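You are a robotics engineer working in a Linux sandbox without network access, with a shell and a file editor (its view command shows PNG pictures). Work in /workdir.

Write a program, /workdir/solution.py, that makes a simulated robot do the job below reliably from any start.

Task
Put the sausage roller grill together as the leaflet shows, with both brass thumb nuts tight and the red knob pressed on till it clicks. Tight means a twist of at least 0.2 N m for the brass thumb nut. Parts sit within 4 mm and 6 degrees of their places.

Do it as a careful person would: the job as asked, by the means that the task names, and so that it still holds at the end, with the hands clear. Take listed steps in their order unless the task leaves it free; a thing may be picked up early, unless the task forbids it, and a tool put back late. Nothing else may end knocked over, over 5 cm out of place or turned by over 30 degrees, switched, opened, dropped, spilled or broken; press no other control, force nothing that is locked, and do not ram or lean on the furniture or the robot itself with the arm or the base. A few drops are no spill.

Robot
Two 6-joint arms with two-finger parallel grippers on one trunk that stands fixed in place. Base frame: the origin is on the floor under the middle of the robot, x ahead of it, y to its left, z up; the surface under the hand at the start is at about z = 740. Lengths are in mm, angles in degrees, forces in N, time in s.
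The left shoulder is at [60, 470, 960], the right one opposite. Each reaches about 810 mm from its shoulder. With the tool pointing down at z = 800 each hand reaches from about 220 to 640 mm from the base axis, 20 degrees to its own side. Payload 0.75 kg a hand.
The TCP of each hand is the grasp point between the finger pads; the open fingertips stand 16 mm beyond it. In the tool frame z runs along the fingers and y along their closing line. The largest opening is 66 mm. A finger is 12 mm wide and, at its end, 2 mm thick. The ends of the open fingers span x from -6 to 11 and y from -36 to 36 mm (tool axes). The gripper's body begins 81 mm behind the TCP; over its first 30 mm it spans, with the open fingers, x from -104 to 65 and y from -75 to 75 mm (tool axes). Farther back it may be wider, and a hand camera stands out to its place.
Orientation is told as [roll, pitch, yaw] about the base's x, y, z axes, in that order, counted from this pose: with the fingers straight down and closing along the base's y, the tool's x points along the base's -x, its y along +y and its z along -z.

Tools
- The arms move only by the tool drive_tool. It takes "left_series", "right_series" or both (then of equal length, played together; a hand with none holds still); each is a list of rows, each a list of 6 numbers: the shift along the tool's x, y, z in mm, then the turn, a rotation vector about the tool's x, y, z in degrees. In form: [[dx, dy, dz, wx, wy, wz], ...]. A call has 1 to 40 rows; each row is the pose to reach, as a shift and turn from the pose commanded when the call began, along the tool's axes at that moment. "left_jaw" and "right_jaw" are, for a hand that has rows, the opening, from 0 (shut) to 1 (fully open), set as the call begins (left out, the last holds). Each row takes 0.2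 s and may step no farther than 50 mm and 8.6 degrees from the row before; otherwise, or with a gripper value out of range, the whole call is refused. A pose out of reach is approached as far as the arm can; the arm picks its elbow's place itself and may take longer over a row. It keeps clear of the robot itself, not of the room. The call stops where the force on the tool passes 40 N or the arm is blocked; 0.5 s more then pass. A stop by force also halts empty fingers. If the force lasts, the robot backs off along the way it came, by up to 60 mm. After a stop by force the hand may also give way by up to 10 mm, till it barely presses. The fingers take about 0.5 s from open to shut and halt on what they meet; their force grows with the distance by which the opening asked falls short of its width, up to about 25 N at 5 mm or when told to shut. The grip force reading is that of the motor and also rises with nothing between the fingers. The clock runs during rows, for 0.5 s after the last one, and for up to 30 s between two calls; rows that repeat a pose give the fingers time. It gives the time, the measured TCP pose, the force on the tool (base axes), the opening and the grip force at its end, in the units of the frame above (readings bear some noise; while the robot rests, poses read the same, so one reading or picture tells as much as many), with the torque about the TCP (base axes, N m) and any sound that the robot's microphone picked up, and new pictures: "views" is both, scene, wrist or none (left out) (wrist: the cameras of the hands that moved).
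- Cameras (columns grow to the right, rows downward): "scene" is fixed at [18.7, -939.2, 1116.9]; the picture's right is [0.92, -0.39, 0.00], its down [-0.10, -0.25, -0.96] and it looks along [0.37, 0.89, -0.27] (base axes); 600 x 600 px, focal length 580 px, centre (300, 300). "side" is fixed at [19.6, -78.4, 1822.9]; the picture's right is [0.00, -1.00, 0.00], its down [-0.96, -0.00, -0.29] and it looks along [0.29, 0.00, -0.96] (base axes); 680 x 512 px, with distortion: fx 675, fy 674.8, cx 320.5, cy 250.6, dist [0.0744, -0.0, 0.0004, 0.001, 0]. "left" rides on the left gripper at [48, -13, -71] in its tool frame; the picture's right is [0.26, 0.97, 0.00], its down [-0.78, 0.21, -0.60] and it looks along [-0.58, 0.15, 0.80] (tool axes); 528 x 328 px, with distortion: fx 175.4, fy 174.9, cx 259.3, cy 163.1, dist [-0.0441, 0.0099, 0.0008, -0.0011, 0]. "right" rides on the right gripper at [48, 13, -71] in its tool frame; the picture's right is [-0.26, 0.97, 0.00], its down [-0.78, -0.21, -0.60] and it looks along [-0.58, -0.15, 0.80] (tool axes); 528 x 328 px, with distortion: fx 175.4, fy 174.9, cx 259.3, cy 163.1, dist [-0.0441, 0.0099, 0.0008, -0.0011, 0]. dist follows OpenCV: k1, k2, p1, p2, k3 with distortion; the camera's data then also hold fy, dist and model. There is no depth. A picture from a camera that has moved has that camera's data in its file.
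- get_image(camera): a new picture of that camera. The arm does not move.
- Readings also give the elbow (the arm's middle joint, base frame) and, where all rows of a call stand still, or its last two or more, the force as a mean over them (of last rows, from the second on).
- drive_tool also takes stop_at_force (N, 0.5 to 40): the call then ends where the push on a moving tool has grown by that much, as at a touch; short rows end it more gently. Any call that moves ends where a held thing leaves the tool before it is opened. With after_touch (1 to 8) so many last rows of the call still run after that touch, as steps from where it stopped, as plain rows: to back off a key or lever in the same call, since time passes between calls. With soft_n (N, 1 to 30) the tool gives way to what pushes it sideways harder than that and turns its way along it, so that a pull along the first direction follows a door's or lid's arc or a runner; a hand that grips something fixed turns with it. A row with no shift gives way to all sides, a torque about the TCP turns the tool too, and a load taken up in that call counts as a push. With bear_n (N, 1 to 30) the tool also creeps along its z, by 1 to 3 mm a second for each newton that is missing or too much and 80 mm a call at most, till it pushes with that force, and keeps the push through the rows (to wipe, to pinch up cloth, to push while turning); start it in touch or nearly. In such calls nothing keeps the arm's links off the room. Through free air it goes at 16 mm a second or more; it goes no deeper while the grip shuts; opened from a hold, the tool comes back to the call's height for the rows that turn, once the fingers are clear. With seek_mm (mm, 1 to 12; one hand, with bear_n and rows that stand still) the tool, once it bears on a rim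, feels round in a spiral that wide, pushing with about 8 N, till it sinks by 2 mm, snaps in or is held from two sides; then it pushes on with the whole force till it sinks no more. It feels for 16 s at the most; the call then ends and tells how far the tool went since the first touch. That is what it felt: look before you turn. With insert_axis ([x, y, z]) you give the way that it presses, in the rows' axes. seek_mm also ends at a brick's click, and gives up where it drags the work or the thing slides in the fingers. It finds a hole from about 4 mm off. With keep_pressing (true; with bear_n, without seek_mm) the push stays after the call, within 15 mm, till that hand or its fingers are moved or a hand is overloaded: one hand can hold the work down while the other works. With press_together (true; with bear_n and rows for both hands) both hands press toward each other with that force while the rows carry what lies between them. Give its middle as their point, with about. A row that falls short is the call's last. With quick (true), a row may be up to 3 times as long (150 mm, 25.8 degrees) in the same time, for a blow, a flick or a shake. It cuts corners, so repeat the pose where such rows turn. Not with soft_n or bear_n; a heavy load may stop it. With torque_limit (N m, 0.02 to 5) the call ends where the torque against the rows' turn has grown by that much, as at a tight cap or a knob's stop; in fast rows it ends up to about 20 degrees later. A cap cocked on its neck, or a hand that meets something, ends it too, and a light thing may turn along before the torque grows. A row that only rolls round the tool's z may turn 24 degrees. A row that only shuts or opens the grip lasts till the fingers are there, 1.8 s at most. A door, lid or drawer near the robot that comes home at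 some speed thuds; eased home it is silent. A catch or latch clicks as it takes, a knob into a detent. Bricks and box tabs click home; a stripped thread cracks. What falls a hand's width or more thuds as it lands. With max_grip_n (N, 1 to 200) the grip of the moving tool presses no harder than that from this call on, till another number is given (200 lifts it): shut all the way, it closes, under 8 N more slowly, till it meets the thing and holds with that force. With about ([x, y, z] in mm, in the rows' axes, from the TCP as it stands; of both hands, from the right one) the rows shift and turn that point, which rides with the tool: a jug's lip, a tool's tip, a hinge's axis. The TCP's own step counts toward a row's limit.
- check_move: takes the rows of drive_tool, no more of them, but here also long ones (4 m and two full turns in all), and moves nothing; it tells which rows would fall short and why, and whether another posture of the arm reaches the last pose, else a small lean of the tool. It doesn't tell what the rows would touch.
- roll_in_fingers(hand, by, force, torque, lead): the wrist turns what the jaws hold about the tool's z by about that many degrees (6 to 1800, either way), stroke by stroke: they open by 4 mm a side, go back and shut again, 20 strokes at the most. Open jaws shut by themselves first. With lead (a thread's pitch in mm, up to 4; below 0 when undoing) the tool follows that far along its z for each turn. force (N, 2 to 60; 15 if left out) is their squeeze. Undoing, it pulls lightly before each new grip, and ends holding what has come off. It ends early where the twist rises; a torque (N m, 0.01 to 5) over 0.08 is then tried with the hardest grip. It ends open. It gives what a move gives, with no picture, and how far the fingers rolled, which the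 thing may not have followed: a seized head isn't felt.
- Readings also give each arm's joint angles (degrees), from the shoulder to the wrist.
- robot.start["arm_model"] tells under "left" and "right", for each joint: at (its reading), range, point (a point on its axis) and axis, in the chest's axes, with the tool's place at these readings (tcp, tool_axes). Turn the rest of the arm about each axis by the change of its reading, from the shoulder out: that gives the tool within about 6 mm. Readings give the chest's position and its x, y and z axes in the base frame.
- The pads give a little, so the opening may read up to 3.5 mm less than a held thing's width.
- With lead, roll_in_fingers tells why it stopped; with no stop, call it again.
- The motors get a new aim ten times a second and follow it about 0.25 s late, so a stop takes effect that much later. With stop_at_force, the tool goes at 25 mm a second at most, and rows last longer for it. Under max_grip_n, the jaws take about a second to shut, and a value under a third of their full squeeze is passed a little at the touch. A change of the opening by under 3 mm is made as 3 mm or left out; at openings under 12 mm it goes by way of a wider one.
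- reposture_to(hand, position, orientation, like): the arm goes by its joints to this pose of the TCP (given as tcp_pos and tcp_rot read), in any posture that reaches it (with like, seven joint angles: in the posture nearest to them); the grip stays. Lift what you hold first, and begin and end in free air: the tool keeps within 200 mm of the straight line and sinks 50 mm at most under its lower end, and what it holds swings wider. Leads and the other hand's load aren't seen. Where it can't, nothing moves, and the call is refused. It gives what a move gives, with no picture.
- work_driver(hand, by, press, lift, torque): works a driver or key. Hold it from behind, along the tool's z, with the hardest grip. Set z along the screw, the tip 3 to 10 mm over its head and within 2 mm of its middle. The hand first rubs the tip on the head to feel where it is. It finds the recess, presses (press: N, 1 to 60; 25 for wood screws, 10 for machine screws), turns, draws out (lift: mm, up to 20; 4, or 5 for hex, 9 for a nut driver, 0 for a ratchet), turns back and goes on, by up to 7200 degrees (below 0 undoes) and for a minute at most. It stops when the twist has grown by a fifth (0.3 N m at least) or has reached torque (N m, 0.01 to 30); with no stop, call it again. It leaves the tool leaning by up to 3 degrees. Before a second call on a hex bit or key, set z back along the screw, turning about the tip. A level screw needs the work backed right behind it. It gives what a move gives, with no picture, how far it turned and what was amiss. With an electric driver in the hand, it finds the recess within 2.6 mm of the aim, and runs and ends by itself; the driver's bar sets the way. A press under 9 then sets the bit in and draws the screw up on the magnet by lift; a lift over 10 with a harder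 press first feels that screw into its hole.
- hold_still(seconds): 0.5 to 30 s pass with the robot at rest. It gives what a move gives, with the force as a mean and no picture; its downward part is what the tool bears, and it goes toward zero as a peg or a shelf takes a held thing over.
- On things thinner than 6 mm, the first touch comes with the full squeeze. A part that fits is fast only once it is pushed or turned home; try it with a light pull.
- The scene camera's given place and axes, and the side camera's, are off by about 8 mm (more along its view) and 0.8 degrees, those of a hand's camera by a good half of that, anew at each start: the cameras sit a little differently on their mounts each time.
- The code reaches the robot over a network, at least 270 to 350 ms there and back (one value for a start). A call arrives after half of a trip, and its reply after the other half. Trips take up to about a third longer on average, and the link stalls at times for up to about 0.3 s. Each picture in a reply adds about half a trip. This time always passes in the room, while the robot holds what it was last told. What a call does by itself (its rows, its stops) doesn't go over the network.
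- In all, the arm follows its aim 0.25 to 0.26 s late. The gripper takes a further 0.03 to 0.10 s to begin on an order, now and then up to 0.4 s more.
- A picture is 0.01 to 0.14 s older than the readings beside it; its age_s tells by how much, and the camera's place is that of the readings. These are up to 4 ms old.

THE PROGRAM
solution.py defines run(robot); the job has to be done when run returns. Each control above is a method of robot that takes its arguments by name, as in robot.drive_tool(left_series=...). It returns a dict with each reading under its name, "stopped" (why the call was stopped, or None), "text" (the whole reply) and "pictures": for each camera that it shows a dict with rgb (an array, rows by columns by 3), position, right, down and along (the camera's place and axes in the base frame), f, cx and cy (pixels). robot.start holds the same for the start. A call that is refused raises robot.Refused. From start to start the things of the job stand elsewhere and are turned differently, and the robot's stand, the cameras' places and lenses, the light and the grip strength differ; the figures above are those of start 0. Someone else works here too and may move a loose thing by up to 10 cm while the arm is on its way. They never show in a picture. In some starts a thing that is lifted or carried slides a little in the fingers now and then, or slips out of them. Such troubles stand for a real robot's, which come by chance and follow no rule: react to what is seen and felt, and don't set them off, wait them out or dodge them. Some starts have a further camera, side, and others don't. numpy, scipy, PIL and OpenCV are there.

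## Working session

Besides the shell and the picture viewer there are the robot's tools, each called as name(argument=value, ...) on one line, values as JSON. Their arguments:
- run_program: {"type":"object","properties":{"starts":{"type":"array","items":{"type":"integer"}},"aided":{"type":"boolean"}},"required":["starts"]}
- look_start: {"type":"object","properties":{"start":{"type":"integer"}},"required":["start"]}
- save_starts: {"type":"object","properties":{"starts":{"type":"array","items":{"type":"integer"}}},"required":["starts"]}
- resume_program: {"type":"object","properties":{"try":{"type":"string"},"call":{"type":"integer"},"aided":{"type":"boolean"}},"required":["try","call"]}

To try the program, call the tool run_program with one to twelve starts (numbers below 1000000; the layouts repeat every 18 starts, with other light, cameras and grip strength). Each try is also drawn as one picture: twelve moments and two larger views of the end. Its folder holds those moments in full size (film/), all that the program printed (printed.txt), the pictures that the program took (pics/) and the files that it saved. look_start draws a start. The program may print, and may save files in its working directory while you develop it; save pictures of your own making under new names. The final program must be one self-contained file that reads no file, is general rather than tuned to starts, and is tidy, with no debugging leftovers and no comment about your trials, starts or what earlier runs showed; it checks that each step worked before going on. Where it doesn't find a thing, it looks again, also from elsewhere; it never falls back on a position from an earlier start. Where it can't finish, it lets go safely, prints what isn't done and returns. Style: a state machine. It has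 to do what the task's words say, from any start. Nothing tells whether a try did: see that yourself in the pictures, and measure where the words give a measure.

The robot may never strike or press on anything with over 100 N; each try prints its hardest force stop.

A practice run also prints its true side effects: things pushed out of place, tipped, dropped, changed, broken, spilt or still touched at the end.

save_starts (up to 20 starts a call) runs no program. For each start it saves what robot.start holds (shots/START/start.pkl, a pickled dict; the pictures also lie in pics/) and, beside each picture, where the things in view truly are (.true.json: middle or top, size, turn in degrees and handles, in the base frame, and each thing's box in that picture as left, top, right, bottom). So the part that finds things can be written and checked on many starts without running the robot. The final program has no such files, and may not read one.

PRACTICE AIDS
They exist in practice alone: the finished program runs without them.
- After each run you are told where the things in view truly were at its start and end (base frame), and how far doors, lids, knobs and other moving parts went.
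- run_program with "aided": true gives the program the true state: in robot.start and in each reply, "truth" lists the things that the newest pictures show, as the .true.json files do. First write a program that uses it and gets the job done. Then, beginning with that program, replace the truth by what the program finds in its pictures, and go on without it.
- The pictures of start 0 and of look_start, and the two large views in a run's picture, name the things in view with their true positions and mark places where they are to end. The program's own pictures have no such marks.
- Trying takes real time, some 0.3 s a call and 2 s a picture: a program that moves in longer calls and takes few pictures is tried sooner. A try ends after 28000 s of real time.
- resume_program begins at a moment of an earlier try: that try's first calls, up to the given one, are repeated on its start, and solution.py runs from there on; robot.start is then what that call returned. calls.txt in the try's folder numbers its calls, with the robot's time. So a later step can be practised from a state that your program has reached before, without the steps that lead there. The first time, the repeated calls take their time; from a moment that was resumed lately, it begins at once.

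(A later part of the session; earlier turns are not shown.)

```bash
cd /workdir && cat src/k_*.py src/d_*.py
```

```text
# ---------------------------------------------------------------- the state machine

# A step of the leaflet: the part's seat on the body, the (cost, shift) pairs at which it may be let go,
# and how far from its seat, along the body's axes, a part may be that only needs pushing or turning home.
Step = collections.namedtuple("Step", "name kind seat releases slack")
KNOB_SEAT, SEATED, MOST_TRIES = 61.5, (3.0, 3.0, 2.8), 8


def leaflet(back_first):
    pan = frame((-1, BAY_MIDDLE, BAY_FLOOR))
    yield Step("the pan", "pan", pan, ((0, -1.5 * X), (1.5, -10 * X), (2.5, -42 * X)), (70, 5, 4))
    for number, x in enumerate(SLOTS[::-1] if back_first else SLOTS, 1):
        yield Step(f"roller {number}", "roller", frame((x, BAY_MIDDLE, SLOT_BOTTOM + PIN_RADIUS)), ((0, 0 * X),), SEATED)
    for number, y in enumerate(WALLS, 1):
        yield Step(f"bar {number}", "bar", frame((0, y, WALL_TOP)), ((0, 0 * X),), SEATED)
    for number, y in enumerate(WALLS, 1):
        yield Step(f"nut {number}", "nut", frame((-STUD_X, y, WALL_TOP + BAR_HEIGHT)), ((0, THREAD * Z),), (2.5, 2.5, 10.5))
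    yield Step("the knob", "knob", frame((*SPINDLE[:2], KNOB_SEAT)), ((0, 1.5 * Z), (2, 7.5 * Z)), (2.5, 2.5, 10))


class Assembly(Fitter):
    """Each state is a method that gives the next state."""

    def __init__(self, robot):
        super().__init__(robot)
        self.refused, self.steps, self.fitted = robot.Refused, list(leaflet(True)), []
        self.thing, self.stance, self.trouble = None, None, None
        self.tries, self.detours = 0, 0

    @property
    def step(self):
        return self.steps[0]

    def run(self):
        state = self.take_stock
        while state:
            log('==', state.__name__, self.steps[:1] and self.step.name, self.left.reply['t'], 'call', self.left.robot.n)
            try:
                state = state()
            except (Trouble, self.refused) as trouble:
                print(f"Trouble in {state.__name__}: {trouble}")
                log(f"TROUBLE in {state.__name__}: {trouble}")
                self.trouble, self.tries = trouble, self.tries + 1
                self.failures += [self.attempt] if self.attempt else []
                self.attempt = None
                save(self.left.robot, f'trouble{self.left.robot.n}', self)
                state = self.recover if self.tries < MOST_TRIES else self.withdraw if self.tries < MOST_TRIES + 3 else self.report

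    def take_stock(self):
        self.survey()
        self.steps = list(leaflet(self.body.pose[:2, 0] @ (1, 0.5) > 0))
        if ONLY: self.steps = [s for s in self.steps if s.name in ONLY or s.kind in ONLY]
        return self.choose

    def choose(self):
        """Takes on the next step, with the nearest part that can be brought to its place."""
        self.thing, self.attempt, self.failures, self.tries, self.detours = None, None, [], 0, 0
        if self.steps: save(self.left.robot, self.step.name.replace(' ', ''), self)
        return self.fetch if self.steps else self.withdraw

    def fetch(self):
        fit, seat = FITS[self.step.kind], self.body.pose @ self.step.seat
        loose = [thing for thing in self.world.all(self.step.kind) if thing not in self.fitted]
        goals = [(cost, self.body.pose @ shifted(self.step.seat, shift)) for cost, shift in self.step.releases]
        for self.thing in sorted(loose, key=lambda thing: (thing is not self.thing, norm(thing.position - seat[:3, 3]))):
            if not self.thing.known:
                self.locate(self.thing)
            plan = Planner(self, self.thing).plan(goals, fit.lift, fit.spare, 3 + 8 * self.detours)
            if plan and (plan[-1] or self.detours < MOST_TRIES):
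                break
        else:
            raise Trouble(f"no way was found to bring {self.step.name} to its place")
        pick, *changes, place = plan
        log('plan', [(s.arm.name[0], round(angle_between((s.place @ s.grip.pose)[:3, 2], -Z)), s.grip.pose[:3, 3].round().tolist()) for s in plan if s])
        self.stance = place and place._replace(place=inverse(self.body.pose) @ place.place)
        self.pick(self.thing, pick)
        if not place:
            self.detours += 1
            self.put_down(self.thing, *changes)
            return self.fetch
        if changes:
            self.hand_over(self.thing, *changes)
        return self.fit

    def fit(self):
        thing = self.thing
        self.sounds.clear()
        seen = self.insert(thing, self.stance)
        log('  released', seen, self.misses(thing, self.stance.place).round(1).tolist())
        if not (seen and self.sits(thing, self.step.seat, self.step.slack)):
            self.confirm(thing, LIKELY_SEATED)
            log('  confirmed', self.misses(thing, self.stance.place).round(1).tolist())
            if not self.sits(thing, self.step.seat, self.step.slack):
                raise Trouble(f"{self.step.name} is not in its place")
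        save(self.left.robot, self.step.name.replace(' ', '') + 'in', self)
        return self.fasten

    def fasten(self):
        thing, seat = self.thing, self.step.seat
        if thing.kind == "pan" and not self.sits(thing, seat, (2.5, 5, 4)):
            self.slide_home(thing, seat)
        if thing.kind == "nut" and not self.screw(thing, seat):
            raise Trouble(f"{self.step.name} did not get tight")
        if thing.kind == "knob" and not self.press(thing):
            raise Trouble("the knob did not click")
        return self.check

    def check(self):
        thing, seat = self.thing, self.step.seat
        if not self.sits(thing, seat, SEATED):
            self.confirm(thing, LIKELY_SEATED)
        log('  checked', (thing.local[:3, 3] - seat[:3, 3]).round(1))
        if not self.sits(thing, seat, SEATED):
            raise Trouble(f"{self.step.name} is not home")
        print(f"Done: {self.steps.pop(0).name}")
        self.fitted.append(thing)
        return self.choose

    def free_hands(self):
        """Gets both hands clear, and puts down what one still carries."""
        for arm in self.arms:
            load = self.load(arm)
            if load and (isinstance(self.trouble, Dropped) or arm.opening < arm.gripped - 5):
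                self.world.attach(load, None)
                load.known = False
        for arm in sorted(self.arms, key=lambda arm: bool(self.load(arm))):
            self.back_off(arm)
            load = self.load(arm)
            if load:
                stance = Planner(self, load).set_aside(arm)
                if not stance.arm:
                    raise Trouble(f"there is no room to put the {load.kind} down")
                self.put_down(load, stance)

    def recover(self):
        """After a trouble: sees anew where the body and the part are, and goes on from there."""
        self.free_hands()
        if not all(thing.met for thing in self.world.things):
            return self.take_stock
        self.confirm(self.body)
        if not self.thing:
            return self.fetch if self.steps else self.withdraw
        if self.thing.holder is self.cradle:
            self.confirm(self.cradle)
        self.confirm(self.thing, LIKELY_SEATED if self.thing.holder is self.body else MAY_HAVE_MOVED)
        if self.sits(self.thing, self.step.seat, self.step.slack):
            self.world.attach(self.thing, self.body)
            return self.fasten
        return self.fetch

    def withdraw(self):
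        if self.steps:
            self.free_hands()
        for arm in self.arms:
            self.park(arm)
        return self.report

    def report(self):
        print("Not done: " + ", ".join(step.name for step in self.steps) if self.steps else "The grill is put together.")


def run(robot):
    Assembly(robot).run()


# ---------------------------------------------------------------- the parts

TABLE_TOP, BOARD_TOP = 740.0, 752.0
BOARD_HALF = np.array([160.0, 440.0])
BODY_HALF = np.array([100.0, 123.5])
WALLS = (-52.5, 117.5)
BAY_MIDDLE, BAY_FLOOR, LIP_TOP, SLOT_BOTTOM, WALL_TOP = 32.5, 46.0, 69.0, 80.0, 108.0
SLOTS = 33.0 * np.arange(-2, 3)
STUD_X, STUD_TOP, PIN_TOP = 90.0, 131.5, 122.0
SPINDLE, BOX_TOP = np.array([-45.3, -95.0, 73.5]), 60.0
ROLLER_RADIUS, PIN_RADIUS, CRADLE_HEIGHT = 12.5, 3.5, 21.5
BAR_HEIGHT, NUT_HEIGHT, NUT_BOSS, NUT_RADIUS, KNOB_HEIGHT, KNOB_RADIUS = 10.5, 16.0, 7.0, 13.0, 21.5, 17.5
FINGERTIP, PAD_MIDDLE = 16.0, 3.0


def rectangle(half, z=0.0):
    return np.array([(-half[0], -half[1], z), (half[0], -half[1], z), (half[0], half[1], z), (-half[0], half[1], z)])


def board_shape():
    shape = Shape()
    shape.prism(rectangle(BOARD_HALF), (TABLE_TOP - BOARD_TOP) * Z, BLUE, edges=False)
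    for z in (0, TABLE_TOP - BOARD_TOP):
        shape.loop(rectangle(BOARD_HALF, z))
    return shape.finish()


def body_shape():
    """x runs from the label to the back, y from the control box to the far wall."""
    shape, (deep, wide), feet = Shape(), BODY_HALF, 3.0
    box_side, bay = WALLS[0] - 6, (WALLS[0] + 6, WALLS[1] - 6)
    shape.box((-deep, deep), (box_side, wide), (feet, BAY_FLOOR), STEEL, edges=False)
    shape.box((-deep, deep), (-wide, box_side), (feet, BOX_TOP), STEEL, edges=False)
    shape.box((deep - 6, deep), bay, (BAY_FLOOR, LIP_TOP), STEEL)
    shape.loop(rectangle(BODY_HALF, feet))
    shape.loop(rectangle((deep, (wide + box_side) / 2), BOX_TOP) + (box_side - wide) / 2 * Y)
    shape.loop(rectangle((deep, (bay[1] - bay[0]) / 2), BAY_FLOOR) + BAY_MIDDLE * Y)
    for x in (-deep, deep):
        for y, low, high in ((-wide, feet, BOX_TOP), (box_side, BOX_TOP, WALL_TOP), (bay[0], BAY_FLOOR, WALL_TOP),
                             (bay[1], BAY_FLOOR, WALL_TOP), (wide, feet, WALL_TOP)):
            shape.line((x, y, low), (x, y, high))
    notch = [(-7.5, WALL_TOP), (-4.6, WALL_TOP - 3.3), (-4.6, SLOT_BOTTOM)]
    notch += [(-x, z) for x, z in reversed(notch)]
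    comb = [(-deep, WALL_TOP)] + [(slot + x, z) for slot in SLOTS for x, z in notch] + [(deep, WALL_TOP)]
    for wall in WALLS:
        shape.box((-deep, deep), (wall - 6, wall + 6), (BAY_FLOOR, SLOT_BOTTOM), STEEL, edges=False)
        for tooth in np.split(np.array([(-deep, SLOT_BOTTOM), *comb, (deep, SLOT_BOTTOM)]), range(5, 34, 6)):
            shape.prism([(x, wall - 6, z) for x, z in tooth], 12 * Y, STEEL, edges=False)
        for ((xa, za), (xb, zb)), y in itertools.product(itertools.pairwise(comb), (wall - 6, wall + 6)):
            shape.line((xa, y, za), (xb, y, zb))
        for x, z in comb:
            shape.line((x, wall - 6, z), (x, wall + 6, z))
        for x, top in ((-STUD_X, STUD_TOP), (STUD_X, PIN_TOP)):
            shape.rod((x, wall, WALL_TOP), (x, wall, top), 2.8, STEEL, (False, True))
    dial = np.r_[SPINDLE[:2], BOX_TOP]
    shape.rod(dial, SPINDLE, 2.8, STEEL, (False, True))
    shape.ring(np.array([41, -95.5, BOX_TOP + 1]), Z, 4.3, RED, 16)
    for angle in np.linspace(-117.6, 117.6, 11):
        dot = dial + 24.3 * heading(angle)
        for way in (heading(angle), heading(angle + 90)):
            shape.line(dot - 5 * way, dot + 5 * way, DARK_LINE, step=10)
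    for x in np.linspace(-60, 60, 13):
        shape.line((x, -wide, 14), (x, -wide, 39.7), DARK_LINE, step=8)
    shape.loop(np.array([(-deep, 98, 9), (-deep, -34, 9), (-deep, -34, 27.3), (-deep, 98, 27.3)]), RED)
    return shape.finish()


def pan_shape():
    """The origin lies under the middle of the tray, and the handle points along -x."""
    shape, deep, wide, high = Shape(), 94.2, 77.5, 15.2
    shape.box((-deep, deep), (-wide, wide), (0, 2), STEEL, edges=False)
    for side in (-1, 1):
        shape.box(sorted((side * deep, side * (deep - 2.5))), (-wide, wide), (0, high), STEEL, edges=False)
        shape.box((-deep, deep), sorted((side * wide, side * (wide - 2.5))), (0, high), STEEL, edges=False)
    for z in (0, high):
        corners = rectangle((deep, wide), z)
        for a, b in zip(corners, np.roll(corners, -1, axis=0)):
            shape.line(a + 5 * unit(b - a), b - 5 * unit(b - a))
    shape.box((-117.8, -deep), (-21.3, 21.3), (2, 18.4), BLACK)
    return shape.finish()


def roller_shape():
    shape = Shape()
    shape.rod(-74 * Y, 74 * Y, ROLLER_RADIUS, STEEL)
    for end in (-Y, Y):
        shape.rod(74 * end, 78 * end, 10.5, STEEL, (False, True))
        shape.rod(78 * end, 94 * end, PIN_RADIUS, STEEL, (False, True))
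    return shape.finish()


def bar_shape():
    shape = Shape()
    shape.prism(rectangle((100, 7.7)), BAR_HEIGHT * Z, BLACK)
    for x in (-STUD_X, STUD_X):
        shape.ring(np.array([x, 0, BAR_HEIGHT]), Z, 3.7, INK, 20)
    return shape.finish()


def nut_shape():
    shape = Shape()
    shape.rod(NUT_BOSS * Z, NUT_HEIGHT * Z, NUT_RADIUS, BRASS)
    shape.rod(0 * Z, NUT_BOSS * Z, 7, BRASS, (True, False))
    shape.ring(NUT_HEIGHT * Z, Z, 2.6, INK, 16)
    return shape.finish()


def knob_shape():
    shape = Shape()
    shape.rod(0 * Z, KNOB_HEIGHT * Z, KNOB_RADIUS, RED)
    return shape.finish()


def cradle_shape():
    shape = Shape()
    for rail in ((80.4, 90.5), (-90.5, -80.4)):
        shape.box((-135, 135), rail, (0, 17.2), WOOD)
        for x, side in itertools.product(1 + 58 * np.arange(-2, 3), (-1, 1)):
            shape.box(sorted((x + 3.5 * side, x + 13 * side)), rail, (17.2, 24.1), WOOD)
    for x in (-87.2, 87.2):
        shape.box((x - 8, x + 8), (-80.4, 80.4), (0, 4.6), WOOD)
    return shape.finish()


def finger_shape(side):
    """One finger in tool axes, with its pad at y = 0."""
    shape, mirror = Shape(), np.array([1, side, 1])
    far_tip, near_tip, back_tip = mirror * [(-1, 0, FINGERTIP), (8.6, 0, FINGERTIP), (8.6, 2, FINGERTIP)]
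    far_root, back_root = mirror * [(-26.1, 6.8, -55), (16.9, 20.2, -25)]
    rest = mirror * [(-1, 2, FINGERTIP), (17, 4, -25), (-26.1, 20.2, -55), (20, 6.8, -45), (20, 28, -45)]
    shape.solid([far_tip, near_tip, back_tip, far_root, back_root, *rest], BLACK)
    profile = ((20, -38), (27, -45), (31, -52), (31, -62), (-28, -58), (-28, -80), (22, -80))
    shape.solid(mirror * [(x, y, z) for x, z in profile for y in (6, 28)], BLACK)
    for a, b in ((far_tip, near_tip), (far_tip, far_root), (back_tip, back_root)):
        shape.line(a, b, step=0.8)
    return shape.finish()


def hand_shape():
    """The gripper's body and the housings on either side of it, in tool axes."""
    shape = Shape()
    shape.box((-30, 30), (-75, 75), (-115, -81), BLACK)
    shape.box((-104, 30), (-30, 30), (-200, -81), BLACK)
    shape.box((30, 65), (-35, 35), (-115, -75), BLACK)
    return shape.finish()


def room_shape():
    """The table, and the room behind the board where the leaflet leans, in the board's frame."""
    shape, table = Shape(), TABLE_TOP - BOARD_TOP
    shape.box((-600, 600), (-900, 900), (table - 100, table), NOTHING)
    shape.prism([(180, -330, table), (420, -330, table), (420, -330, 260), (290, -330, 260)], 660 * Y, NOTHING)
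    return shape.finish()


SHAPES = {"board": board_shape(), "body": body_shape(), "pan": pan_shape(), "roller": roller_shape(),
          "bar": bar_shape(), "nut": nut_shape(), "knob": knob_shape(), "cradle": cradle_shape()}
SEATS = [frame((1 + 58 * k, 0, CRADLE_HEIGHT)) for k in range(-2, 3)]
FINGERS, HAND, ROOM = (finger_shape(-1), finger_shape(1)), hand_shape(), room_shape()
HAND_CORNERS = HAND.skin[ConvexHull(HAND.skin).vertices]
```

```bash
cd /workdir && cat dev/env.py dev/t20.py dev/ed.py stub.sh build.py dev/tr.sh; cat dev/t7.py; cat dev/smoke.py
```

```text
import sys,glob,pickle,time,os
sys.path[:0]=['/workdir','/workdir/dev']
from base0 import load,Rec,pose as read_pose,down
from zoom import zoom,sheet
for f in sorted(glob.glob('/workdir/src/[a-z]_*.py')): exec(compile(open(f).read(),f,'exec'))
np.set_printoptions(precision=2,suppress=True,linewidth=200)
def draw(pic,E,s=2,im=None):
    if im is None: im=cv2.resize(np.clip(pic.rgb,0,255).astype(np.uint8)[...,::-1],None,fx=s,fy=s,interpolation=cv2.INTER_CUBIC)
    if E is None: return im
    w=getattr(E,'weight',np.ones(len(E.pixels)))
    for p,n,ww,t in zip(E.pixels,E.normals,w,E.telling):
        q=(p+.5)*s-.5;d=np.array([-n[1],n[0]])*s*.8
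        cv2.line(im,tuple(((q-d)*8).astype(int)),tuple(((q+d)*8).astype(int)),((0,255,0) if t else (255,255,0)) if ww>.4 else (0,0,255),1,cv2.LINE_AA,3)
    return im
def log(*a):
    with open('log.txt' if '/runs/' in os.getcwd() else '/dev/stdout','a') as f: print(*a,file=f)
SHOTS=[]
def snap(C,A,tag='',s=1.0):
    W=C.world;E,_=W.edges(A,W.known());E.search(A.picture,4);E.weight=E.weigh(np.zeros(len(E.points)),1.)[0]
    im=draw(A.picture,E,s);cv2.putText(im,tag,(4,int(320*s)),0,.5,(0,255,255));SHOTS.append(im)
    for i in range(0,len(SHOTS),9): sheet(SHOTS[i:i+9],f'sheet{i//9}.png',3)
class Done(Exception): pass
class Replay:
    """replays a log; raises Done at its end or at call `upto`"""
    Refused=type('Refused',(Exception,),{})
    def __init__(s,run,upto=10**9): s.L=load(glob.glob(f'/workdir/runs/{run}*/log.pkl')[0]);s.start=s.L[0][2];s.i=0;s.upto=upto
    def __getattr__(s,n):
        def f(**k):
            s.i+=1
            if s.i>=min(len(s.L),s.upto+1) or s.L[s.i][0]!=n: raise Done(f'{s.i} {n}')
            return s.L[s.i][2]
        return f
class Rec:
    def __init__(s,robot,n=0):
        s.r=robot;s.start=robot.start;s.Refused=robot.Refused;s.n=n;s.f=open('log.pkl','wb');pickle.dump(('start',{},robot.start),s.f)
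    def __getattr__(s,n):
        def f(**k):
            s.n+=1;r=getattr(s.r,n)(**k);pickle.dump((n,k,r),s.f);s.f.flush();return r
        return f
def _shared():
    d={('S',k):v for k,v in SHAPES.items()}
    return d
def _pic(d): return Picture(d)
_init=Picture.__init__
def _keep(s,d): _init(s,d);s.data=d
Picture.__init__=_keep;Picture.__reduce__=lambda s:(_pic,(s.data,))
def save(robot,tag,obj):
    ids={id(v):k for k,v in _shared().items()};ids[id(robot)]='robot'
    class P(pickle.Pickler):
        def persistent_id(s,o): return ids.get(id(o))
    with open(f'cp_{tag}.pkl','wb') as f: P(f).dump((robot.n,obj))
    log('checkpoint',tag,'call',robot.n)
def resume(robot,run,tag):
    sh=_shared();sh['robot']=robot
    class U(pickle.Unpickler):
        def persistent_load(s,k): return sh[k]
        def find_class(s,m,n): return getattr(robot,'Refused',KeyError) if n=='Refused' else super().find_class(m,n)
    n,obj=U(open(glob.glob(f'/workdir/runs/{run}*/cp_{tag}.pkl')[0],'rb')).load()
    if robot is not None: robot.n=n
    return obj
def extra(reply): return [l.strip() for l in reply['text'].split('\n') if l.strip() and not l.strip().startswith(('left_','right_','t:','chest'))]
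ONLY=[]
def run(robot): Assembly(Rec(robot)).run()
def go_on(robot,run,tag,state,patch=None):
    robot=Rec(robot);A=resume(robot,run,tag)
    if patch: patch(A)
    A.take_stock=getattr(A,state);A.run()
from env import *
import env
env.log=lambda *a:None
def test(C,arm,tag):
    W=C.world;m0=arm.mount.copy();res=[];before=W.snapshot();t=time.time()
    for shift in [(0,0,0),*itertools.product((-4,4),(-4,4),(-7,0,7))]:
        arm.mount=shifted(m0,shift);r=W.match(arm,[arm])
        if r is not None: res.append((r,arm.agreement,difference(arm.mount,m0)[:3],shift))
        else: res.append((-99,arm.agreement,np.zeros(3),shift))
        W.restore(before)
    b=max(res,key=lambda r:r[1]);n=sum(norm(r[2]-b[2])<1 for r in res);o=[r for r in res if norm(r[2]-b[2])>2.5 and r[0]>-99]
    print(tag,arm.name[0],f'single {res[0][1]:.2f}',res[0][2].round(1),f'best {b[1]:.2f}',b[2].round(1),n,'other',max([round(r[1],2) for r in o],default=0),'***' if norm(b[2]-res[0][2])>1 else '',round(time.time()-t,1))
    return b[2]
out=[]
for s in range(100,101):
    class R: start=pickle.load(open(f'/workdir/shots/{s}/start.pkl','rb'))
    C=Cell(R)
    for arm in C.arms:
        arm.picture=Picture(R.start['pictures'][arm.name]);out.append(test(C,arm,s))
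print(np.std(out,axis=0),np.mean(out,axis=0))
R=Replay('026_start21');C=Cell(R);C.left.picture=Picture(R.start['pictures']['left']);test(C,C.left,21)
R=Replay('026_start36');C=Cell(R);C.right.picture=Picture(R.start['pictures']['right']);test(C,C.right,36)
def sub(f,a,b,n=1):
    p='/workdir/src/'+f;s=open(p).read();assert s.count(a)>=1,(f,a);assert n==0 or s.count(a)==n,(f,a,s.count(a));open(p,'w').write(s.replace(a,b))
def between(f,a,b,new):
    p='/workdir/src/'+f;s=open(p).read();assert s.count(a)==1,(f,a,s.count(a));i=s.index(a);j=s.index(b,i+len(a)) if b else len(s);open(p,'w').write(s[:i]+new+s[j:])
printf "import sys;sys.path.insert(0,'/workdir/dev')\nfrom env import *\n" > /workdir/solution.py
"""concatenate src/*.py into solution.py without the development lines"""
import ast,glob,re,sys
src=''.join(open(f).read() for f in sorted(glob.glob('/workdir/src/[a-z]_*.py')))
out=[]
for line in src.split('\n'):
    if re.search(r'\blog\(|\bsave\(|\bONLY\b|last_edges|# DEV',line): continue
    out.append(line)
text='\n'.join(out)
ast.parse(text)
open(sys.argv[1] if len(sys.argv)>1 else '/workdir/solution.py','w').write(text)
print(len(out),'lines')
# usage: tr.sh run [before] : the log lines before each trouble
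grep -n -B${2:-4} "TROUBLE" /workdir/runs/$1*/log.txt | grep -v "checkpoint" | cut -c1-${3:-150}
# offline planning on true layouts
from env import *
from lst import truth
def fake(s):
    class R: start=pickle.load(open(f'/workdir/shots/{s}/start.pkl','rb'))
    C=Cell(R);W=C.world;tr=truth(s);used=set()
    for t in W.things:
        c=[x for x in tr if {'roller':'steel'}.get(t.kind,t.kind) in x['name'] and id(x) not in used][0];used.add(id(c))
        P=flat(*c['centre'][:2],752,c['yaw']+90)
        if t.kind=='pan': P=P@frame(11.8*X)
        if t.kind=='roller': P=P@frame(21.5*Z)
        if t.kind=='nut' and c['tilt']: P=W.lying('nut',*c['centre'][:2],turn({2:-60,3:-90,7:0,16:-90}[s]*Z)@turn(c['tilt']*X))
        W.put(t,P,np.ones(6))
    return C
def desc(st):
    if st is None: return '.'
    T=st.place@st.grip.pose
    return f"{st.arm.name[0]}{angle_between(T[:3,2],-Z):.0f}"
if __name__=='__main__':
  for s in map(int,sys.argv[1:]):
    C=fake(s);W=C.world;B=C.body.pose;out=f'{s}:';t0=time.time()
    slots=sorted(SLOTS,key=lambda x:-x*np.sign(B[:2,0]@(1,.5)))
    jobs=[(W.all('pan')[0],[(0,(-2.5,32.5,46)),(1.5,(-11,32.5,46)),(2.5,(-43,32.5,46))],70,6)]+[(r,[(0,(x,32.5,83.5))],42,4) for r,x in zip(W.all('roller'),slots)]+[(b,[(0,(0,y,108))],32,8) for b,y in zip(W.all('bar'),WALLS)]+[(b,[(0,(-90,y,126))],14,8) for b,y in zip(W.all('nut'),WALLS)]+[(W.all('knob')[0],[(0,(-45.3,-95,63)),(2,(-45.3,-95,69))],18,7)]
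    for t,gs,lift,spare in jobs:
        P=Planner(C,t)
        try:
            out+=f' {t.kind[:2]}:'
            for _ in range(3):
                pl=P.plan([(c,B@frame(g)) for c,g in gs],lift,spare,3+8*_);out+='>'.join(map(desc,pl))
                if pl[-1]: break
                W.put(t,pl[1].place,np.ones(6))
            if t.kind in('pan','knob'): out+=f'{(inverse(B)@pl[-1].place)[(0,2)[t.kind=="knob"],3]:+.0f}w{pl[-1].grip.width:.0f}c{pl[-1].grip.cost:.0f}'
        except (Trouble,TypeError): out+="NONE"
        g=gs[0][1]
        if t.kind in POKES: st=P.best(P.offers(POKES[t.kind]),B@frame(g),10);out+='!'+(desc(st) if st.arm else 'NONE')
        if t.kind=='nut': g=(*g[:2],118.5);a,gr,hi,lo=P.strokes(B@frame(g));out+=f'@{a.name[0]}{angle_between(gr.pose[:3,2],-Z):.0f}/{hi-lo}'
        W.put(t,B@frame(g),np.ones(6))
    print(out,round(time.time()-t0),flush=True)
# exercises the code paths with a perfect kinematic robot whose pictures always "fit" (no vision)
from t7 import *
import env
env.save=lambda *a:None
quiet='-v' not in sys.argv
if quiet: env.log=lambda *a:None
class Sim:
    Refused=type('Refused',(Exception,),{})
    def __init__(s,start): s.start=start;s.r=dict(start);s.r['text']='';s.r['stopped']=None;s.n=0;s.turns=0
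    def get_image(s,camera): s.n+=1;return s.start|{'text':''}
    def drive_tool(s,**k):
        s.n+=1;h='left' if 'left_series' in k else 'right';arm=getattr(s.A,h);r=dict(s.r);r['stopped']=None
        rows=k[h+'_series'];assert 0<len(rows)<=40
        T=forward(arm.shoulder,arm.aim-lag(arm.goal,arm.lean))[0]
        r[h+'_tcp_pos']=T[:3,3];r[h+'_tcp_rot']=Rotation.from_matrix(T[:3,:3]@DOWN.T).as_euler('xyz',degrees=True)
        if h+'_jaw' in k:
            w=k[h+'_jaw']*66;t=s.A.thing
            if w==0 and t and t.shape.gap_to_box(apply(inverse(t.pose)@arm.pose,12*Z))<6 and arm.opening>5:
                w={'pan':26 if arm.opening>20 else 2.5,'roller':24,'bar':15,'nut':25,'knob':34}[t.kind]
            r[h+'_gripper_width']=w
        r[h+'_ft_torque']=[0,0,0];r['text']='heard: snap' if k.get('bear_n',0)>20 else ''
        if 'torque_limit' in k:
            s.turns+=1
            if s.turns%8==0: r['stopped']='torque'
        elif s.turns and s.turns%8==0: r[h+'_ft_torque']=[0,0,.5]
        if s.turns and s.turns%8==0 and 'torque_limit' in k: s.A.world.put(s.A.thing,s.A.step.seat,np.ones(6),s.A.body)
        s.r=r;return r
for n in [int(a) for a in sys.argv[1:] if a!='-v']:
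    C=fake(n);R=Sim(C.left.robot.start);A=Assembly(R);R.A=A
    for a,b in zip(A.world.things,C.world.things): A.world.put(a,b.pose,np.ones(6))
    for a in A.world.all('roller'): A.world.attach(a,A.cradle)
    A.survey=lambda:None
    def look(arm,thing=None,doubt=None): A.looker=arm;arm.take_picture();return True
    A.look=look;t0=time.time();A.run();print(n,'calls',R.n,round(time.time()-t0))
```

```bash
cd /workdir && cat src/b_*.py; sed -n 1,80p src/c_*.py; ls -t dev | head -12
```

```text
# ---------------------------------------------------------------- shapes

NOTHING, STEEL, BLUE, BLACK, BRASS, RED, WOOD, INK = range(8)
COLOURS = np.array([[140, 140, 140], [150, 150, 150], [70, 112, 160], [42, 42, 44], [170, 130, 35],
                    [170, 45, 55], [115, 82, 48], [14, 14, 14]], float)
BORDER, DARK_LINE = 0, 1
FAR = 30.0


class Shape:
    """Convex solids, and the edges, rods and printed marks that a camera can see on them."""

    def __init__(self):
        self.solids, self.curves, self.rods, self.skin = [], [], [], []

    def solid(self, corners, material):
        corners = np.asarray(corners, float)
        hull = ConvexHull(corners)
        planes = np.unique(hull.equations.round(7), axis=0)
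        for a, b in {tuple(sorted(pair)) for face in hull.simplices for pair in itertools.combinations(face, 2)}:
            self.skin.append(np.linspace(corners[a], corners[b], min(int(norm(corners[b] - corners[a]) / 5), 40) + 2))
        middle = (corners.min(0) + corners.max(0)) / 2
        self.skin.append(corners.mean(0)[None])
        self.solids.append((planes, material, middle, np.linalg.norm(corners - middle, axis=1).max()))

    def line(self, a, b, kind=BORDER, inside=NOTHING, step=1.5):
        a, b = np.asarray(a, float), np.asarray(b, float)
        count = max(1, int(norm(b - a) / step + 0.37))
        share = (np.arange(count)[:, None] + 0.5) / count
        self.curves.append((a + share * (b - a), np.tile((b - a) / count, (count, 1)), kind, inside))

    def loop(self, corners, inside=NOTHING):
        for a, b in zip(corners, np.roll(corners, -1, axis=0)):
            self.line(a, b, inside=inside)

    def ring(self, centre, axis, radius, inside=NOTHING, count=32):
        u, v = across(axis)
        angle = np.arange(count)[:, None] * 2 * np.pi / count
        along = (v * np.cos(angle) - u * np.sin(angle)) * radius * 2 * np.pi / count
        self.curves.append((centre + radius * (u * np.cos(angle) + v * np.sin(angle)), along, BORDER, inside))

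    def prism(self, base, shift, material, edges=True):
        base = np.asarray(base, float)
        self.solid(np.r_[base, base + shift], material)
        if edges:
            self.loop(base)
            self.loop(base + shift)
            for corner in base:
                self.line(corner, corner + shift)

    def box(self, xs, ys, zs, material, edges=True):
        base = [(xs[0], ys[0], zs[0]), (xs[1], ys[0], zs[0]), (xs[1], ys[1], zs[0]), (xs[0], ys[1], zs[0])]
        self.prism(base, (zs[1] - zs[0]) * Z, material, edges)

    def rod(self, a, b, radius, material, rings=(True, True)):
        a, b = np.asarray(a, float), np.asarray(b, float)
        u, v = across(b - a)
        angle = np.arange(16)[:, None] * np.pi / 8
        self.prism(a + radius * (u * np.cos(angle) + v * np.sin(angle)), b - a, material, edges=False)
        self.rods.append((a, b, radius))
        for end in itertools.compress((a, b), rings):
            self.ring(end, b - a, radius, count=48 if radius > 10 else 16)

    def finish(self):
        self.points = np.concatenate([c[0] for c in self.curves])
        self.steps = np.concatenate([c[1] for c in self.curves])
        self.kinds = np.concatenate([np.full(len(c[0]), c[2]) for c in self.curves])
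        self.insides = np.concatenate([np.full(len(c[0]), c[3]) for c in self.curves])
        skin = np.concatenate(self.skin)
        self.skin = skin[np.unique((skin / 2).round(), axis=0, return_index=True)[1]]
        self.low, self.high = skin.min(0), skin.max(0)
        return self

    def gap(self, points):
        """How near the nearest of the points comes, up to FAR; below zero where one lies inside."""
        points = points[((points > self.low - FAR) & (points < self.high + FAR)).all(1)]
        if not len(points):
            return FAR
        return min(FAR, *((points @ planes[:, :3].T + planes[:, 3]).max(1).min() for planes, *_ in self.solids))

    def gap_to_box(self, point):
        return norm(point - np.clip(point, self.low, self.high))

    def outline(self, eye):
        """Points on all edges as seen from the eye, their steps, kinds and the colour to their left."""
        points, steps = [self.points], [self.steps]
        for a, b, radius in self.rods:
            axis = unit(b - a)
            toward = eye - a - axis * ((eye - a) @ axis)
            near = min(radius / max(norm(toward), 1e-6), 1.0)
            count = max(1, int(norm(b - a) / 1.5 + 0.37))
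            share = (np.arange(count)[:, None] + 0.5) / count
            for side in (-1, 1):
                out = near * unit(toward) + side * np.sqrt(1 - near ** 2) * np.cross(axis, unit(toward))
                points.append(a + share * (b - a) + radius * out)
                steps.append(np.tile((b - a) / count, (count, 1)))
        points, steps = np.concatenate(points), np.concatenate(steps)
        more = np.zeros(len(points) - len(self.points), int)
        return points, steps, np.r_[self.kinds, more], np.r_[self.insides, more]

    def cast(self, eye, rays):
        """How many ray lengths each ray goes until it meets the shape, and the material there."""
        depth, material = np.full(len(rays), np.inf), np.zeros(len(rays), int)
        lengths = (rays ** 2).sum(1)
        for planes, stuff, middle, radius in self.solids:
            offset = middle - eye
            close = np.flatnonzero(offset @ offset - (rays @ offset) ** 2 / lengths < radius ** 2)
            if not len(close):
                continue
            slope = rays[close] @ planes[:, :3].T
            slope[slope == 0] = 1e-12
            reach = -(planes[:, :3] @ eye + planes[:, 3]) / slope
            enter = np.where(slope < 0, reach, -np.inf).max(1)
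            leave = np.where(slope > 0, reach, np.inf).min(1)
            hit = (enter < leave) & (enter > 0) & (enter < depth[close])
            depth[close[hit]], material[close[hit]] = enter[hit], stuff
        return depth, material


def gap_between(these, those):
    """The least gap, up to FAR, between two lists of (shape, pose) pairs."""
    least = FAR
    for (first, first_pose), (second, second_pose) in itertools.product(these, those):
        relative = inverse(second_pose) @ first_pose
        if second.gap_to_box(apply(relative, (first.low + first.high) / 2)) < norm(first.high - first.low) / 2 + least:
            least = min(least, second.gap(apply(relative, first.skin)), first.gap(apply(inverse(relative), second.skin)))
    return least


# ---------------------------------------------------------------- pictures and edge matching

OPPONENT = np.array([[1 / 3, 1 / 3, 1 / 3], [-1, 0, 1], [-0.5, 1, -0.5]])
OPPONENT_SPREAD = np.array([0.55, 0.16, 0.12])
PEAKS = 4


class Picture:
    """One picture, its lens and the camera pose that came with it."""

    def __init__(self, data):
        self.rgb = np.asarray(data["rgb"], np.float32)[..., :3]
        self.height, self.width = self.rgb.shape[:2]
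        self.focal = np.array([data["f"], data.get("fy", data["f"])], float)
        self.centre = np.array([data["cx"], data["cy"]], float) - 0.5
        self.dist = np.array(data.get("dist", np.zeros(5)), float)
        left, _, right = np.linalg.svd(np.c_[data["right"], data["down"], data["along"]])
        self.given = frame(data["position"], left @ right)
        level = self.rgb.mean(2)
        grey = (np.ptp(self.rgb, axis=2) < 0.25 * level) & (level > 50) & (self.rgb.max(2) < 245)
        if grey.sum() > 2000:
            cast = np.median(self.rgb[grey] / level[grey, None], axis=0)
            self.rgb = self.rgb / cast.astype(np.float32)
        smooth = cv2.GaussianBlur(self.rgb @ OPPONENT.T.astype(np.float32), (0, 0), 0.7)
        self.level = cv2.GaussianBlur(smooth[..., 0], (0, 0), 2.5) + 15
        self.opponent = smooth
        self.slope = [cv2.Sobel(smooth, cv2.CV_32F, dx, 1 - dx, ksize=3, scale=1 / 8) / self.level[..., None]
                      for dx in (1, 0)]

    def project(self, points):
        """The pixels of points given in the camera's frame."""
        x, y = (points[..., :2] / np.maximum(points[..., 2:], 1e-3)).T
        k1, k2, p1, p2, k3 = self.dist
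        r2 = np.minimum(x * x + y * y, 9.0)
        gain = 1 + r2 * (k1 + r2 * (k2 + r2 * k3))
        bent = np.array([x * gain + 2 * p1 * x * y + p2 * (r2 + 2 * x * x),
                         y * gain + 2 * p2 * x * y + p1 * (r2 + 2 * y * y)]).T
        return bent * self.focal + self.centre

    def rays(self, pixels):
        """The directions of pixels in the camera's frame."""
        pixels = np.atleast_2d(pixels).astype(float)
        rays = np.c_[(pixels - self.centre) / self.focal, np.ones(len(pixels))]
        for _ in range(8):
            rays[:, :2] += (pixels - self.project(rays)) / self.focal
        return rays

    def shows(self, pixels, border=3):
        return ((pixels > border) & (pixels < [self.width - 1 - border, self.height - 1 - border])).all(-1)

    def looks_like(self, material):
        """Which pixels could show a material."""
        level = self.opponent[..., 0]
        tint = self.opponent[..., 1:] / (level[..., None] + 15) / [0.25, 0.1]
        coloured = np.array([BLUE, BRASS, RED, WOOD])
        strength = tint @ unit(COLOURS[coloured] @ OPPONENT[1:].T / [0.25, 0.1]).T
        if material in coloured:
            return (coloured[strength.argmax(-1)] == material) & (strength.max(-1) > (0.9 if material == BLUE else 1.3))
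        board = level[strength[..., 0] > 2]
        board = np.median(board) if len(board) > 500 else 0.8 * np.median(level)
        if material == BLACK:
            return (level < 0.95 * board) & (strength.max(-1) < 1.6)
        return (level > 0.75 * board) & (strength.max(-1) < 1.1)

    def beyond_board(self):
        """One for the pixels that do not lie well inside the outline of the board's blue."""
        blue = cv2.morphologyEx(self.looks_like(BLUE).astype(np.uint8), cv2.MORPH_OPEN, np.ones((3, 3)))
        _, labels, stats, _ = cv2.connectedComponentsWithStats(blue)
        areas, inside = np.r_[0, stats[1:, cv2.CC_STAT_AREA]], np.zeros(blue.shape, np.float32)
        for label in np.flatnonzero(areas > max(150, areas.max() / 8)):
            cv2.fillConvexPoly(inside, cv2.convexHull(cv2.findNonZero((labels == label).astype(np.uint8))), 1)
        return 1 - cv2.erode(inside, np.ones((9, 9)))

    @staticmethod
    def read(image, pixels):
        return cv2.remap(image, pixels.astype(np.float32), None, cv2.INTER_LINEAR, borderMode=cv2.BORDER_REPLICATE)

t28.py
t27.py
t26.py
t25.py
t24.py
t23.py
t22.py
t21.py
t20.py
t18.py
t19.py
t17.py
```

```bash
cd /workdir && cat solution.py | head -60; echo ------; cat dev/t27.py | head -40; echo -----; cat dev/t28.py | head -40; ls runs | tail -22
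```

```text
import sys;sys.path.insert(0,'/workdir/dev')
from env import *
def run(robot):
    robot=Rec(robot);C=Cell(robot);A,B=C.right,C.left;C.find_board();C.park(B);out=[]
    def go(q0,q1,n):
        aims=[q0+(q1-q0)*s for s in np.linspace(0,1,n)[1:]]
        while aims:
            rows,aims=A.rows(aims);r=robot.drive_tool(right_series=rows,right_jaw=0.5);A.take(r)
        A.joints=np.array(r['right_joint angles'])[[0,1,3,4,5,6]]*1.;A.joints[1:3]=backward(A.shoulder,A.reading)[1:3]
    q=A.begin().copy()
    for roll in (-170,-90,0,90):
        q1=np.array([45,33,10,0,-43,roll*1.]);go(q,q1,30);q=q1
        target=apply(A.pose,-40*Z)
        for d in (130,):
            pose=frame(target-pointing(-15,15,-40)@(d*SIGHT+B.mount[:3,3]),pointing(-15,15,-40));pose=shifted(pose,45*Z)
            log(pose[:3,3],B.margin(pose),A.pose[:3,3],gap_between(B.outfit(pose),A.outfit()))
            B.move(shifted(pose,120*Y),pose);r=A.joints;A.joints=np.array(B.reply['right_joint angles'])[[0,1,3,4,5,6]]*1.;A.joints[1:3]=backward(A.shoulder,A.reading)[1:3]
            C.look(B);out.append((B.picture.data,B.camera,A.pose,A.opening))
            B.move(shifted(pose,170*Y))
    pickle.dump(out,open('out.pkl','wb'))
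------
from rp import *
env.log=lambda *a:None
ims=[]
def hook(C,arm,i):
    if i in want:
        s=2.2;im=draw(arm.picture,None,s);im=np.clip(255*(im/255.)**0.6,0,255).astype(np.uint8)
        for sh,po in arm.partner.outfit():
            p=apply(inverse(arm.camera)@po,sh.skin);p=p[p[:,2]>10];px=arm.picture.project(p)
            for q in px: cv2.circle(im,tuple(((q+.5)*s).astype(int)),1,(0,255,255) if sh is not HAND else (255,0,255),-1)
        ims.append(im)
want=[250,252,254,259]
replay('026_start63','bar2','fetch',260,hook)
sheet(ims,'/workdir/tmp/a.png',2)
-----
from env import *
ims=[]
for data,cam,pose,w in pickle.load(open(sorted(glob.glob('/workdir/runs/*/out.pkl'))[-1],'rb')):
    pic=Picture(data);s=2.6;im=draw(pic,None,s);im=np.clip(255*(im/255.)**0.6,0,255).astype(np.uint8)
    for sh,po in [(finger, pose @ frame(side * w / 2 * Y)) for finger, side in zip(FINGERS, (-1, 1))] + [(HAND, pose)]:
        p=apply(inverse(cam)@po,sh.skin);p=p[p[:,2]>10];px=pic.project(p)
        for q in px: cv2.circle(im,tuple(((q+.5)*s).astype(int)),1,(0,255,255) if sh is not HAND else (255,0,255),-1)
    ims.append(im[:620,200:1200])
sheet(ims,'/workdir/tmp/a.png',2)
021_start15
022_start33
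023_start19
023_start27
023_start28
023_start33
024_start18
024_start29
024_start45
024_start46
025_start0
026_start20
026_start21
026_start25
026_start34
026_start36
026_start47
026_start63
026_start64
027_start47
029_start34
030_start1
```

```bash
cd /workdir && grep -h "pressed\|poke" runs/02[2-6]*/log.txt | cut -c1-170; for d in runs/02[3-6]*; do echo $d $(grep -c "ODD body" $d/log.txt) $(grep "ODD body" $d/log.txt | awk '{print $3}' | tr '\n' ' ' | cut -c1-150); done
```

```text
poke right 23.99999999999999 [-2.85 -0.   40.74]
  pressed [ 0.1  0.5 -1.3  0.4 -0.6  0.3] [-3.6 -1.3 26.5] ['snap']
poke left 5.9999999999999645 [-127.67   -4.     24.91]
poke left 5.9999999999999645 [-127.67   -4.     24.91]
poke right 0.0 [ 4.   0.  40.5]
  pressed [ 0.9  0.  -1.3  0.  -0.6  0.2] [-6.8 -5.7 27.4] ['snap']
poke right 0.0 [ 4.   0.  40.5]
  pressed [ 1.   0.3 -1.3  1.  -1.4 -0.2] [-9.  -7.3 27.1] ['snap']
poke right 0.0 [-4.   0.  40.5]
  pressed [ 0.4 -0.3 -1.4  0.1 -0.4  0.1] [-9.  -4.3 24.3] ['snap']
poke right 23.99999999999999 [-2.85 -0.   40.74]
  pressed [ 3.8  4.2 -1.   1.7 -1.7  0. ] [-8.2 -7.  26.2] ['snap']
poke left 5.9999999999999645 [-127.19   -2.81   25.21]
poke right 0.0 [80. -4. 24.]
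poke left 48.0 [-11.89  -4.    35.21]
  pressed [ 15.6 -13.7  -9.2  -3.5  -4.6   0.1] [-11.7  13.7  23.7] []
  pressed [ 19.8 -17.9  -9.9  -4.2  -6.3  -0.3] [-3.9  3.9  2.3] []
poke left 48.0 [-14.57  -0.    32.23]
  pressed [  7.9 -12.9  -3.1  -3.   -3.5  -0.6] [-7.1  8.4 26. ] ['snap']
runs/023_start19 0
runs/023_start27 0
runs/023_start28 0
runs/023_start33 0
runs/024_start18 12 0.29/104 0.02/66 0.12/40 0.18/53 0.05/32 0.12/31 0.27/41 0.28/34 0.18/79 0.07/54 0.12/64 0.30/29
runs/024_start29 7 0.22/54 0.21/50 0.33/66 0.18/56 0.20/41 0.14/54 0.12/171
runs/024_start45 4 0.29/31 0.18/36 0.33/98 0.14/89
runs/024_start46 3 0.28/42 0.31/35 0.20/82
runs/025_start0
runs/026_start20 11 0.33/120 0.30/77 0.13/34 0.20/39 0.32/107 0.24/117 0.24/62 0.23/45 0.33/116 0.32/97 0.29/90
runs/026_start21 7 0.24/162 0.21/31 0.18/35 0.13/39 0.25/62 0.26/48 0.32/108
runs/026_start25 7 0.15/40 0.18/40 0.31/56 0.10/31 0.19/32 0.07/33 0.02/28
runs/026_start34 3 0.22/42 0.27/34 0.32/90
runs/026_start36 0
runs/026_start47 12 0.24/104 0.28/142 0.18/114 0.23/111 0.24/51 0.26/34 0.19/48 0.30/92 0.25/96 0.09/88 0.29/97 0.27/110
runs/026_start63 18 0.13/99 0.22/120 0.22/124 0.18/123 0.26/126 0.22/118 0.20/124 0.28/134 0.29/112 0.21/108 0.25/105 0.31/118 0.27/107 0.26/86 0.25/89 0.27/84 0.28/88 0.
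runs/026_start64 14 0.31/51 0.15/46 0.09/31 0.20/60 0.21/56 0.30/84 0.23/55 0.19/56 0.12/47 0.27/42 0.28/56 0.23/30 0.29/99 0.31/90grep: runs/025_start0/log.txt: No such file or directory
grep: runs/025_start0/log.txt: No such file or directory
```

```bash
cd /workdir && for d in runs/026*; do echo "== $d"; grep -h "steer\|aside" $d/log.txt | awk '{print $NF}' | awk -F/ '$1<0.42 && $2>30 {printf "%s ", $0} END {print " of", NR}'; done; grep -n "track body" runs/026*/log.txt | cut -c1-140 | head -50
```

```text
== runs/026_start20
 of 32
== runs/026_start21
 of 27
== runs/026_start25
 of 21
== runs/026_start34
 of 17
== runs/026_start36
 of 0
== runs/026_start47
 of 35
== runs/026_start63
0.23/119 0.21/124 0.22/122 0.22/123 0.31/124 0.31/112 0.23/106 0.27/80 0.26/86 0.39/77 0.37/52  of 30
== runs/026_start64
 of 28
runs/026_start20/log.txt:213:      track body 0 0.63/195 69.3 [ 0.9 -0.4  0.  -0.   0.  -0.1]
runs/026_start20/log.txt:214:      track body 1 0.62/195 67.3 [ 1.  -0.6 -0.  -0.  -0.  -0.1]
runs/026_start20/log.txt:291:      track body 0 0.69/160 88.0 [ 0.3  0.6  0.1 -0.   0.   0.1]
runs/026_start20/log.txt:292:      track body 1 0.67/161 85.3 [ 0.3  0.7  0.  -0.   0.   0.1]
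runs/026_start20/log.txt:347:      track body 0 0.58/170 56.2 [ 2.7  0.9  0.1 -0.1  0.1  0.9]
runs/026_start20/log.txt:348:      track body 1 0.60/168 63.3 [ 3.1  1.1  0.1 -0.1  0.   1.1]
runs/026_start20/log.txt:544:      track body 0 0.68/113 111.2 [ 0.1  0.2 -0.  -0.   0.   0. ]
runs/026_start20/log.txt:545:      track body 1 0.68/112 112.0 [ 0.1  0.2 -0.   0.   0.   0. ]
runs/026_start20/log.txt:563:      track body 0 0.70/138 127.1 [-0.1  0.5 -0.2  0.  -0.  -0. ]
runs/026_start20/log.txt:564:      track body 1 0.70/137 127.1 [-0.1  0.6 -0.2  0.  -0.  -0. ]
runs/026_start20/log.txt:588:      track body 0 0.72/117 119.0 [-0.2  0.6 -0.1  0.   0.  -0. ]
runs/026_start20/log.txt:589:      track body 1 0.73/113 118.5 [-0.3  0.7 -0.1  0.   0.  -0. ]
runs/026_start21/log.txt:70:      track body 0 0.64/223 68.8 [ 0.1 -0.2  0.1 -0.   0.  -0.1]
runs/026_start21/log.txt:71:      track body 1 0.63/234 69.2 [ 0.1 -0.3  0.1  0.   0.  -0.1]
runs/026_start21/log.txt:96:      track body 0 0.28/43 -2.8 [ 0.  0. -0.  0.  0. -0.]
runs/026_start21/log.txt:97:      track body 1 0.72/44 17.0 [ 6.1  5.  -0.  -0.  -0.  -0.1]
runs/026_start21/log.txt:125:      track body 0 0.62/213 38.2 [-3.5 -4.6  0.2 -0.  -0.  -0. ]
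runs/026_start21/log.txt:126:      track body 1 0.63/208 53.8 [-4.1 -5.   0.2 -0.   0.  -0.1]
runs/026_start21/log.txt:180:      track body 0 0.64/228 71.2 [-1.2 -0.2  0.   0.   0.   0.1]
runs/026_start21/log.txt:181:      track body 1 0.64/214 68.1 [-1.3 -0.3  0.1  0.   0.   0.1]
runs/026_start21/log.txt:225:      track body 0 0.64/202 57.9 [ 0.1  0.1  0.1  0.   0.  -0. ]
runs/026_start21/log.txt:226:      track body 1 0.64/202 58.2 [ 0.1  0.1  0.1 -0.   0.  -0. ]
runs/026_start21/log.txt:272:      track body 0 0.50/142 29.5 [ 0.2 -0.1 -0.1  0.   0.2  0. ]
runs/026_start21/log.txt:273:      track body 1 0.49/145 29.2 [ 0.3  0.  -0.  -0.   0.2  0.2]
runs/026_start21/log.txt:276:      track body 0 0.46/84 28.3 [-0.   0.1 -0.2 -0.   0.1 -0. ]
runs/026_start21/log.txt:277:      track body 1 0.45/88 26.8 [-0.   0.4 -0.1 -0.   0.1  0.2]
runs/026_start21/log.txt:308:      track body 0 0.66/198 64.7 [-2.3 -0.   0.1  0.  -0.1  0.1]
runs/026_start21/log.txt:309:      track body 1 0.63/196 61.6 [-2.7 -0.   0.1  0.  -0.   0.1]
runs/026_start21/log.txt:322:      track body 0 0.65/195 65.2 [-0.5 -0.1  0.3  0.   0.   0.1]
runs/026_start21/log.txt:323:      track body 1 0.65/196 65.6 [-0.5 -0.1  0.3  0.   0.   0.1]
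runs/026_start21/log.txt:337:      track body 0 0.67/197 71.5 [ 0.1  0.1  0.1 -0.   0.   0. ]
runs/026_start21/log.txt:338:      track body 1 0.67/198 71.2 [ 0.1  0.   0.1 -0.   0.   0. ]
runs/026_start21/log.txt:383:      track body 0 0.65/199 64.9 [-0.2 -0.1  0.1  0.   0.  -0. ]
runs/026_start21/log.txt:384:      track body 1 0.63/196 59.5 [-0.2 -0.1  0.1  0.   0.  -0. ]
runs/026_start25/log.txt:205:      track body 0 0.36/59 26.4 [-0.1 -0.   0.1  0.   0.  -0. ]
runs/026_start25/log.txt:206:      track body 1 0.36/58 26.9 [-0.4 -0.4  0.1 -0.   0.1 -0.3]
runs/026_start25/log.txt:324:      track body 0 0.79/104 121.2 [ 0.4  0.1 -0.  -0.  -0.  -0. ]
runs/026_start25/log.txt:325:      track body 1 0.80/101 121.7 [ 0.4  0.1 -0.  -0.  -0.   0. ]
runs/026_start25/log.txt:424:      track body 0 0.76/112 134.9 [-0.  -0.1  0.1  0.   0.   0. ]
runs/026_start25/log.txt:425:      track body 1 0.77/113 135.8 [-0.  -0.1  0.1  0.   0.   0. ]
runs/026_start25/log.txt:443:      track body 0 0.80/84 102.5 [-2.9  6.   0.  -0.1 -0.1 -0.2]
runs/026_start25/log.txt:444:      track body 1 0.81/86 123.7 [-3.3  6.7 -0.  -0.1 -0.1 -0.1]
runs/026_start34/log.txt:432:      track body 0 0.72/110 112.2 [ 0.1  0.2 -0.  -0.  -0.   0.2]
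runs/026_start34/log.txt:433:      track body 1 0.72/110 112.5 [ 0.1  0.3 -0.  -0.  -0.   0.2]
runs/026_start34/log.txt:448:      track body 0 0.71/116 121.0 [ 0.1  0.3  0.1 -0.  -0.   0. ]
runs/026_start34/log.txt:449:      track body 1 0.71/116 119.7 [ 0.1  0.4  0.1 -0.  -0.   0. ]
runs/026_start34/log.txt:473:      track body 0 0.71/101 104.7 [ 0.3  0.5 -0.1 -0.  -0.   0.1]
runs/026_start34/log.txt:474:      track body 1 0.71/101 105.1 [ 0.4  0.6 -0.1 -0.  -0.   0.1]
runs/026_start36/log.txt:30:      track body 0 0.66/205 53.7 [0.4 0.3 0.1 0.  0.  0.1]
runs/026_start36/log.txt:31:      track body 1 0.67/204 55.0 [0.4 0.4 0.1 0.  0.  0.1]
```

```bash
cd /workdir && cat dev/fr.py | head -40; cat dev/t25.py | head -40
```

```text
from kin import *
def ik(c,T,q):
    q=q.copy()
    for _ in range(30):
        P,A,K=c(q);J=np.c_[np.cross(A,K[:3,3]-P)*RAD,A].T;e=difference(T,K)
        q+=np.clip(np.linalg.solve(J.T@J+1e-3*np.eye(6),J.T@e),-10,10)
    return q
def replay(path,h):
    L=load(path);c=Chain(L[0][2],h);cmd=read_pose(L[0][2],h);prev=None;out=[]
    for n,k,r in L[1:]:
        if n=='reposture_to' and k['hand']==h:
            cmd=frame(k['position'],Rotation.from_euler('xyz',k['orientation'],degrees=True).as_matrix()@DOWN)
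        elif h+'_series' in k:
            row=np.array(k[h+'_series'][-1]);cmd=cmd@frame(row[:3],turn(row[3:]))
        else: continue
        q=np.array(r[h+'_joint angles'])[c.real];q=ik(c,read_pose(r,h),q);qc=ik(c,cmd,q)
        out.append((n,k,r,cmd,q,qc))
    return out
if __name__=='__main__':
    prev=None
    for n,k,r,cmd,q,qc in replay(sys.argv[1],'right'):
        print(n[:3],q.round().astype(int),'mv',''.join('+' if x>.05 else '-' if x<-.05 else '0' for x in (q-prev if prev is not None else q*0)),qc-q,difference(read_pose(r,'right'),cmd)[:3].round(1),r['right_contact_force'],r['stopped'] or '');prev=q
from env import *
R=Replay('026_start63');A=resume(R,'026_start63','trouble343');arm=A.left;t=A.load(arm)
print(t.local.round(2),arm.pose.round(2))
for x in A.world.known(): print(x.kind,x.position.round(),round(yaw_of(x.pose)))
P=Planner(A,t)
for spot in itertools.islice(P.free_spots([arm]),14):
    out=[]
    for sym in SYMMETRIES['bar']:
        tool=spot@sym@inverse(t.local);out.append((arm.solve(tool).round().tolist(),round(effort(arm,tool),1),round(A.clearance(arm,tool,23,[t]),1)))
    print(spot[:3,3].round(),round(yaw_of(spot)),out)
```

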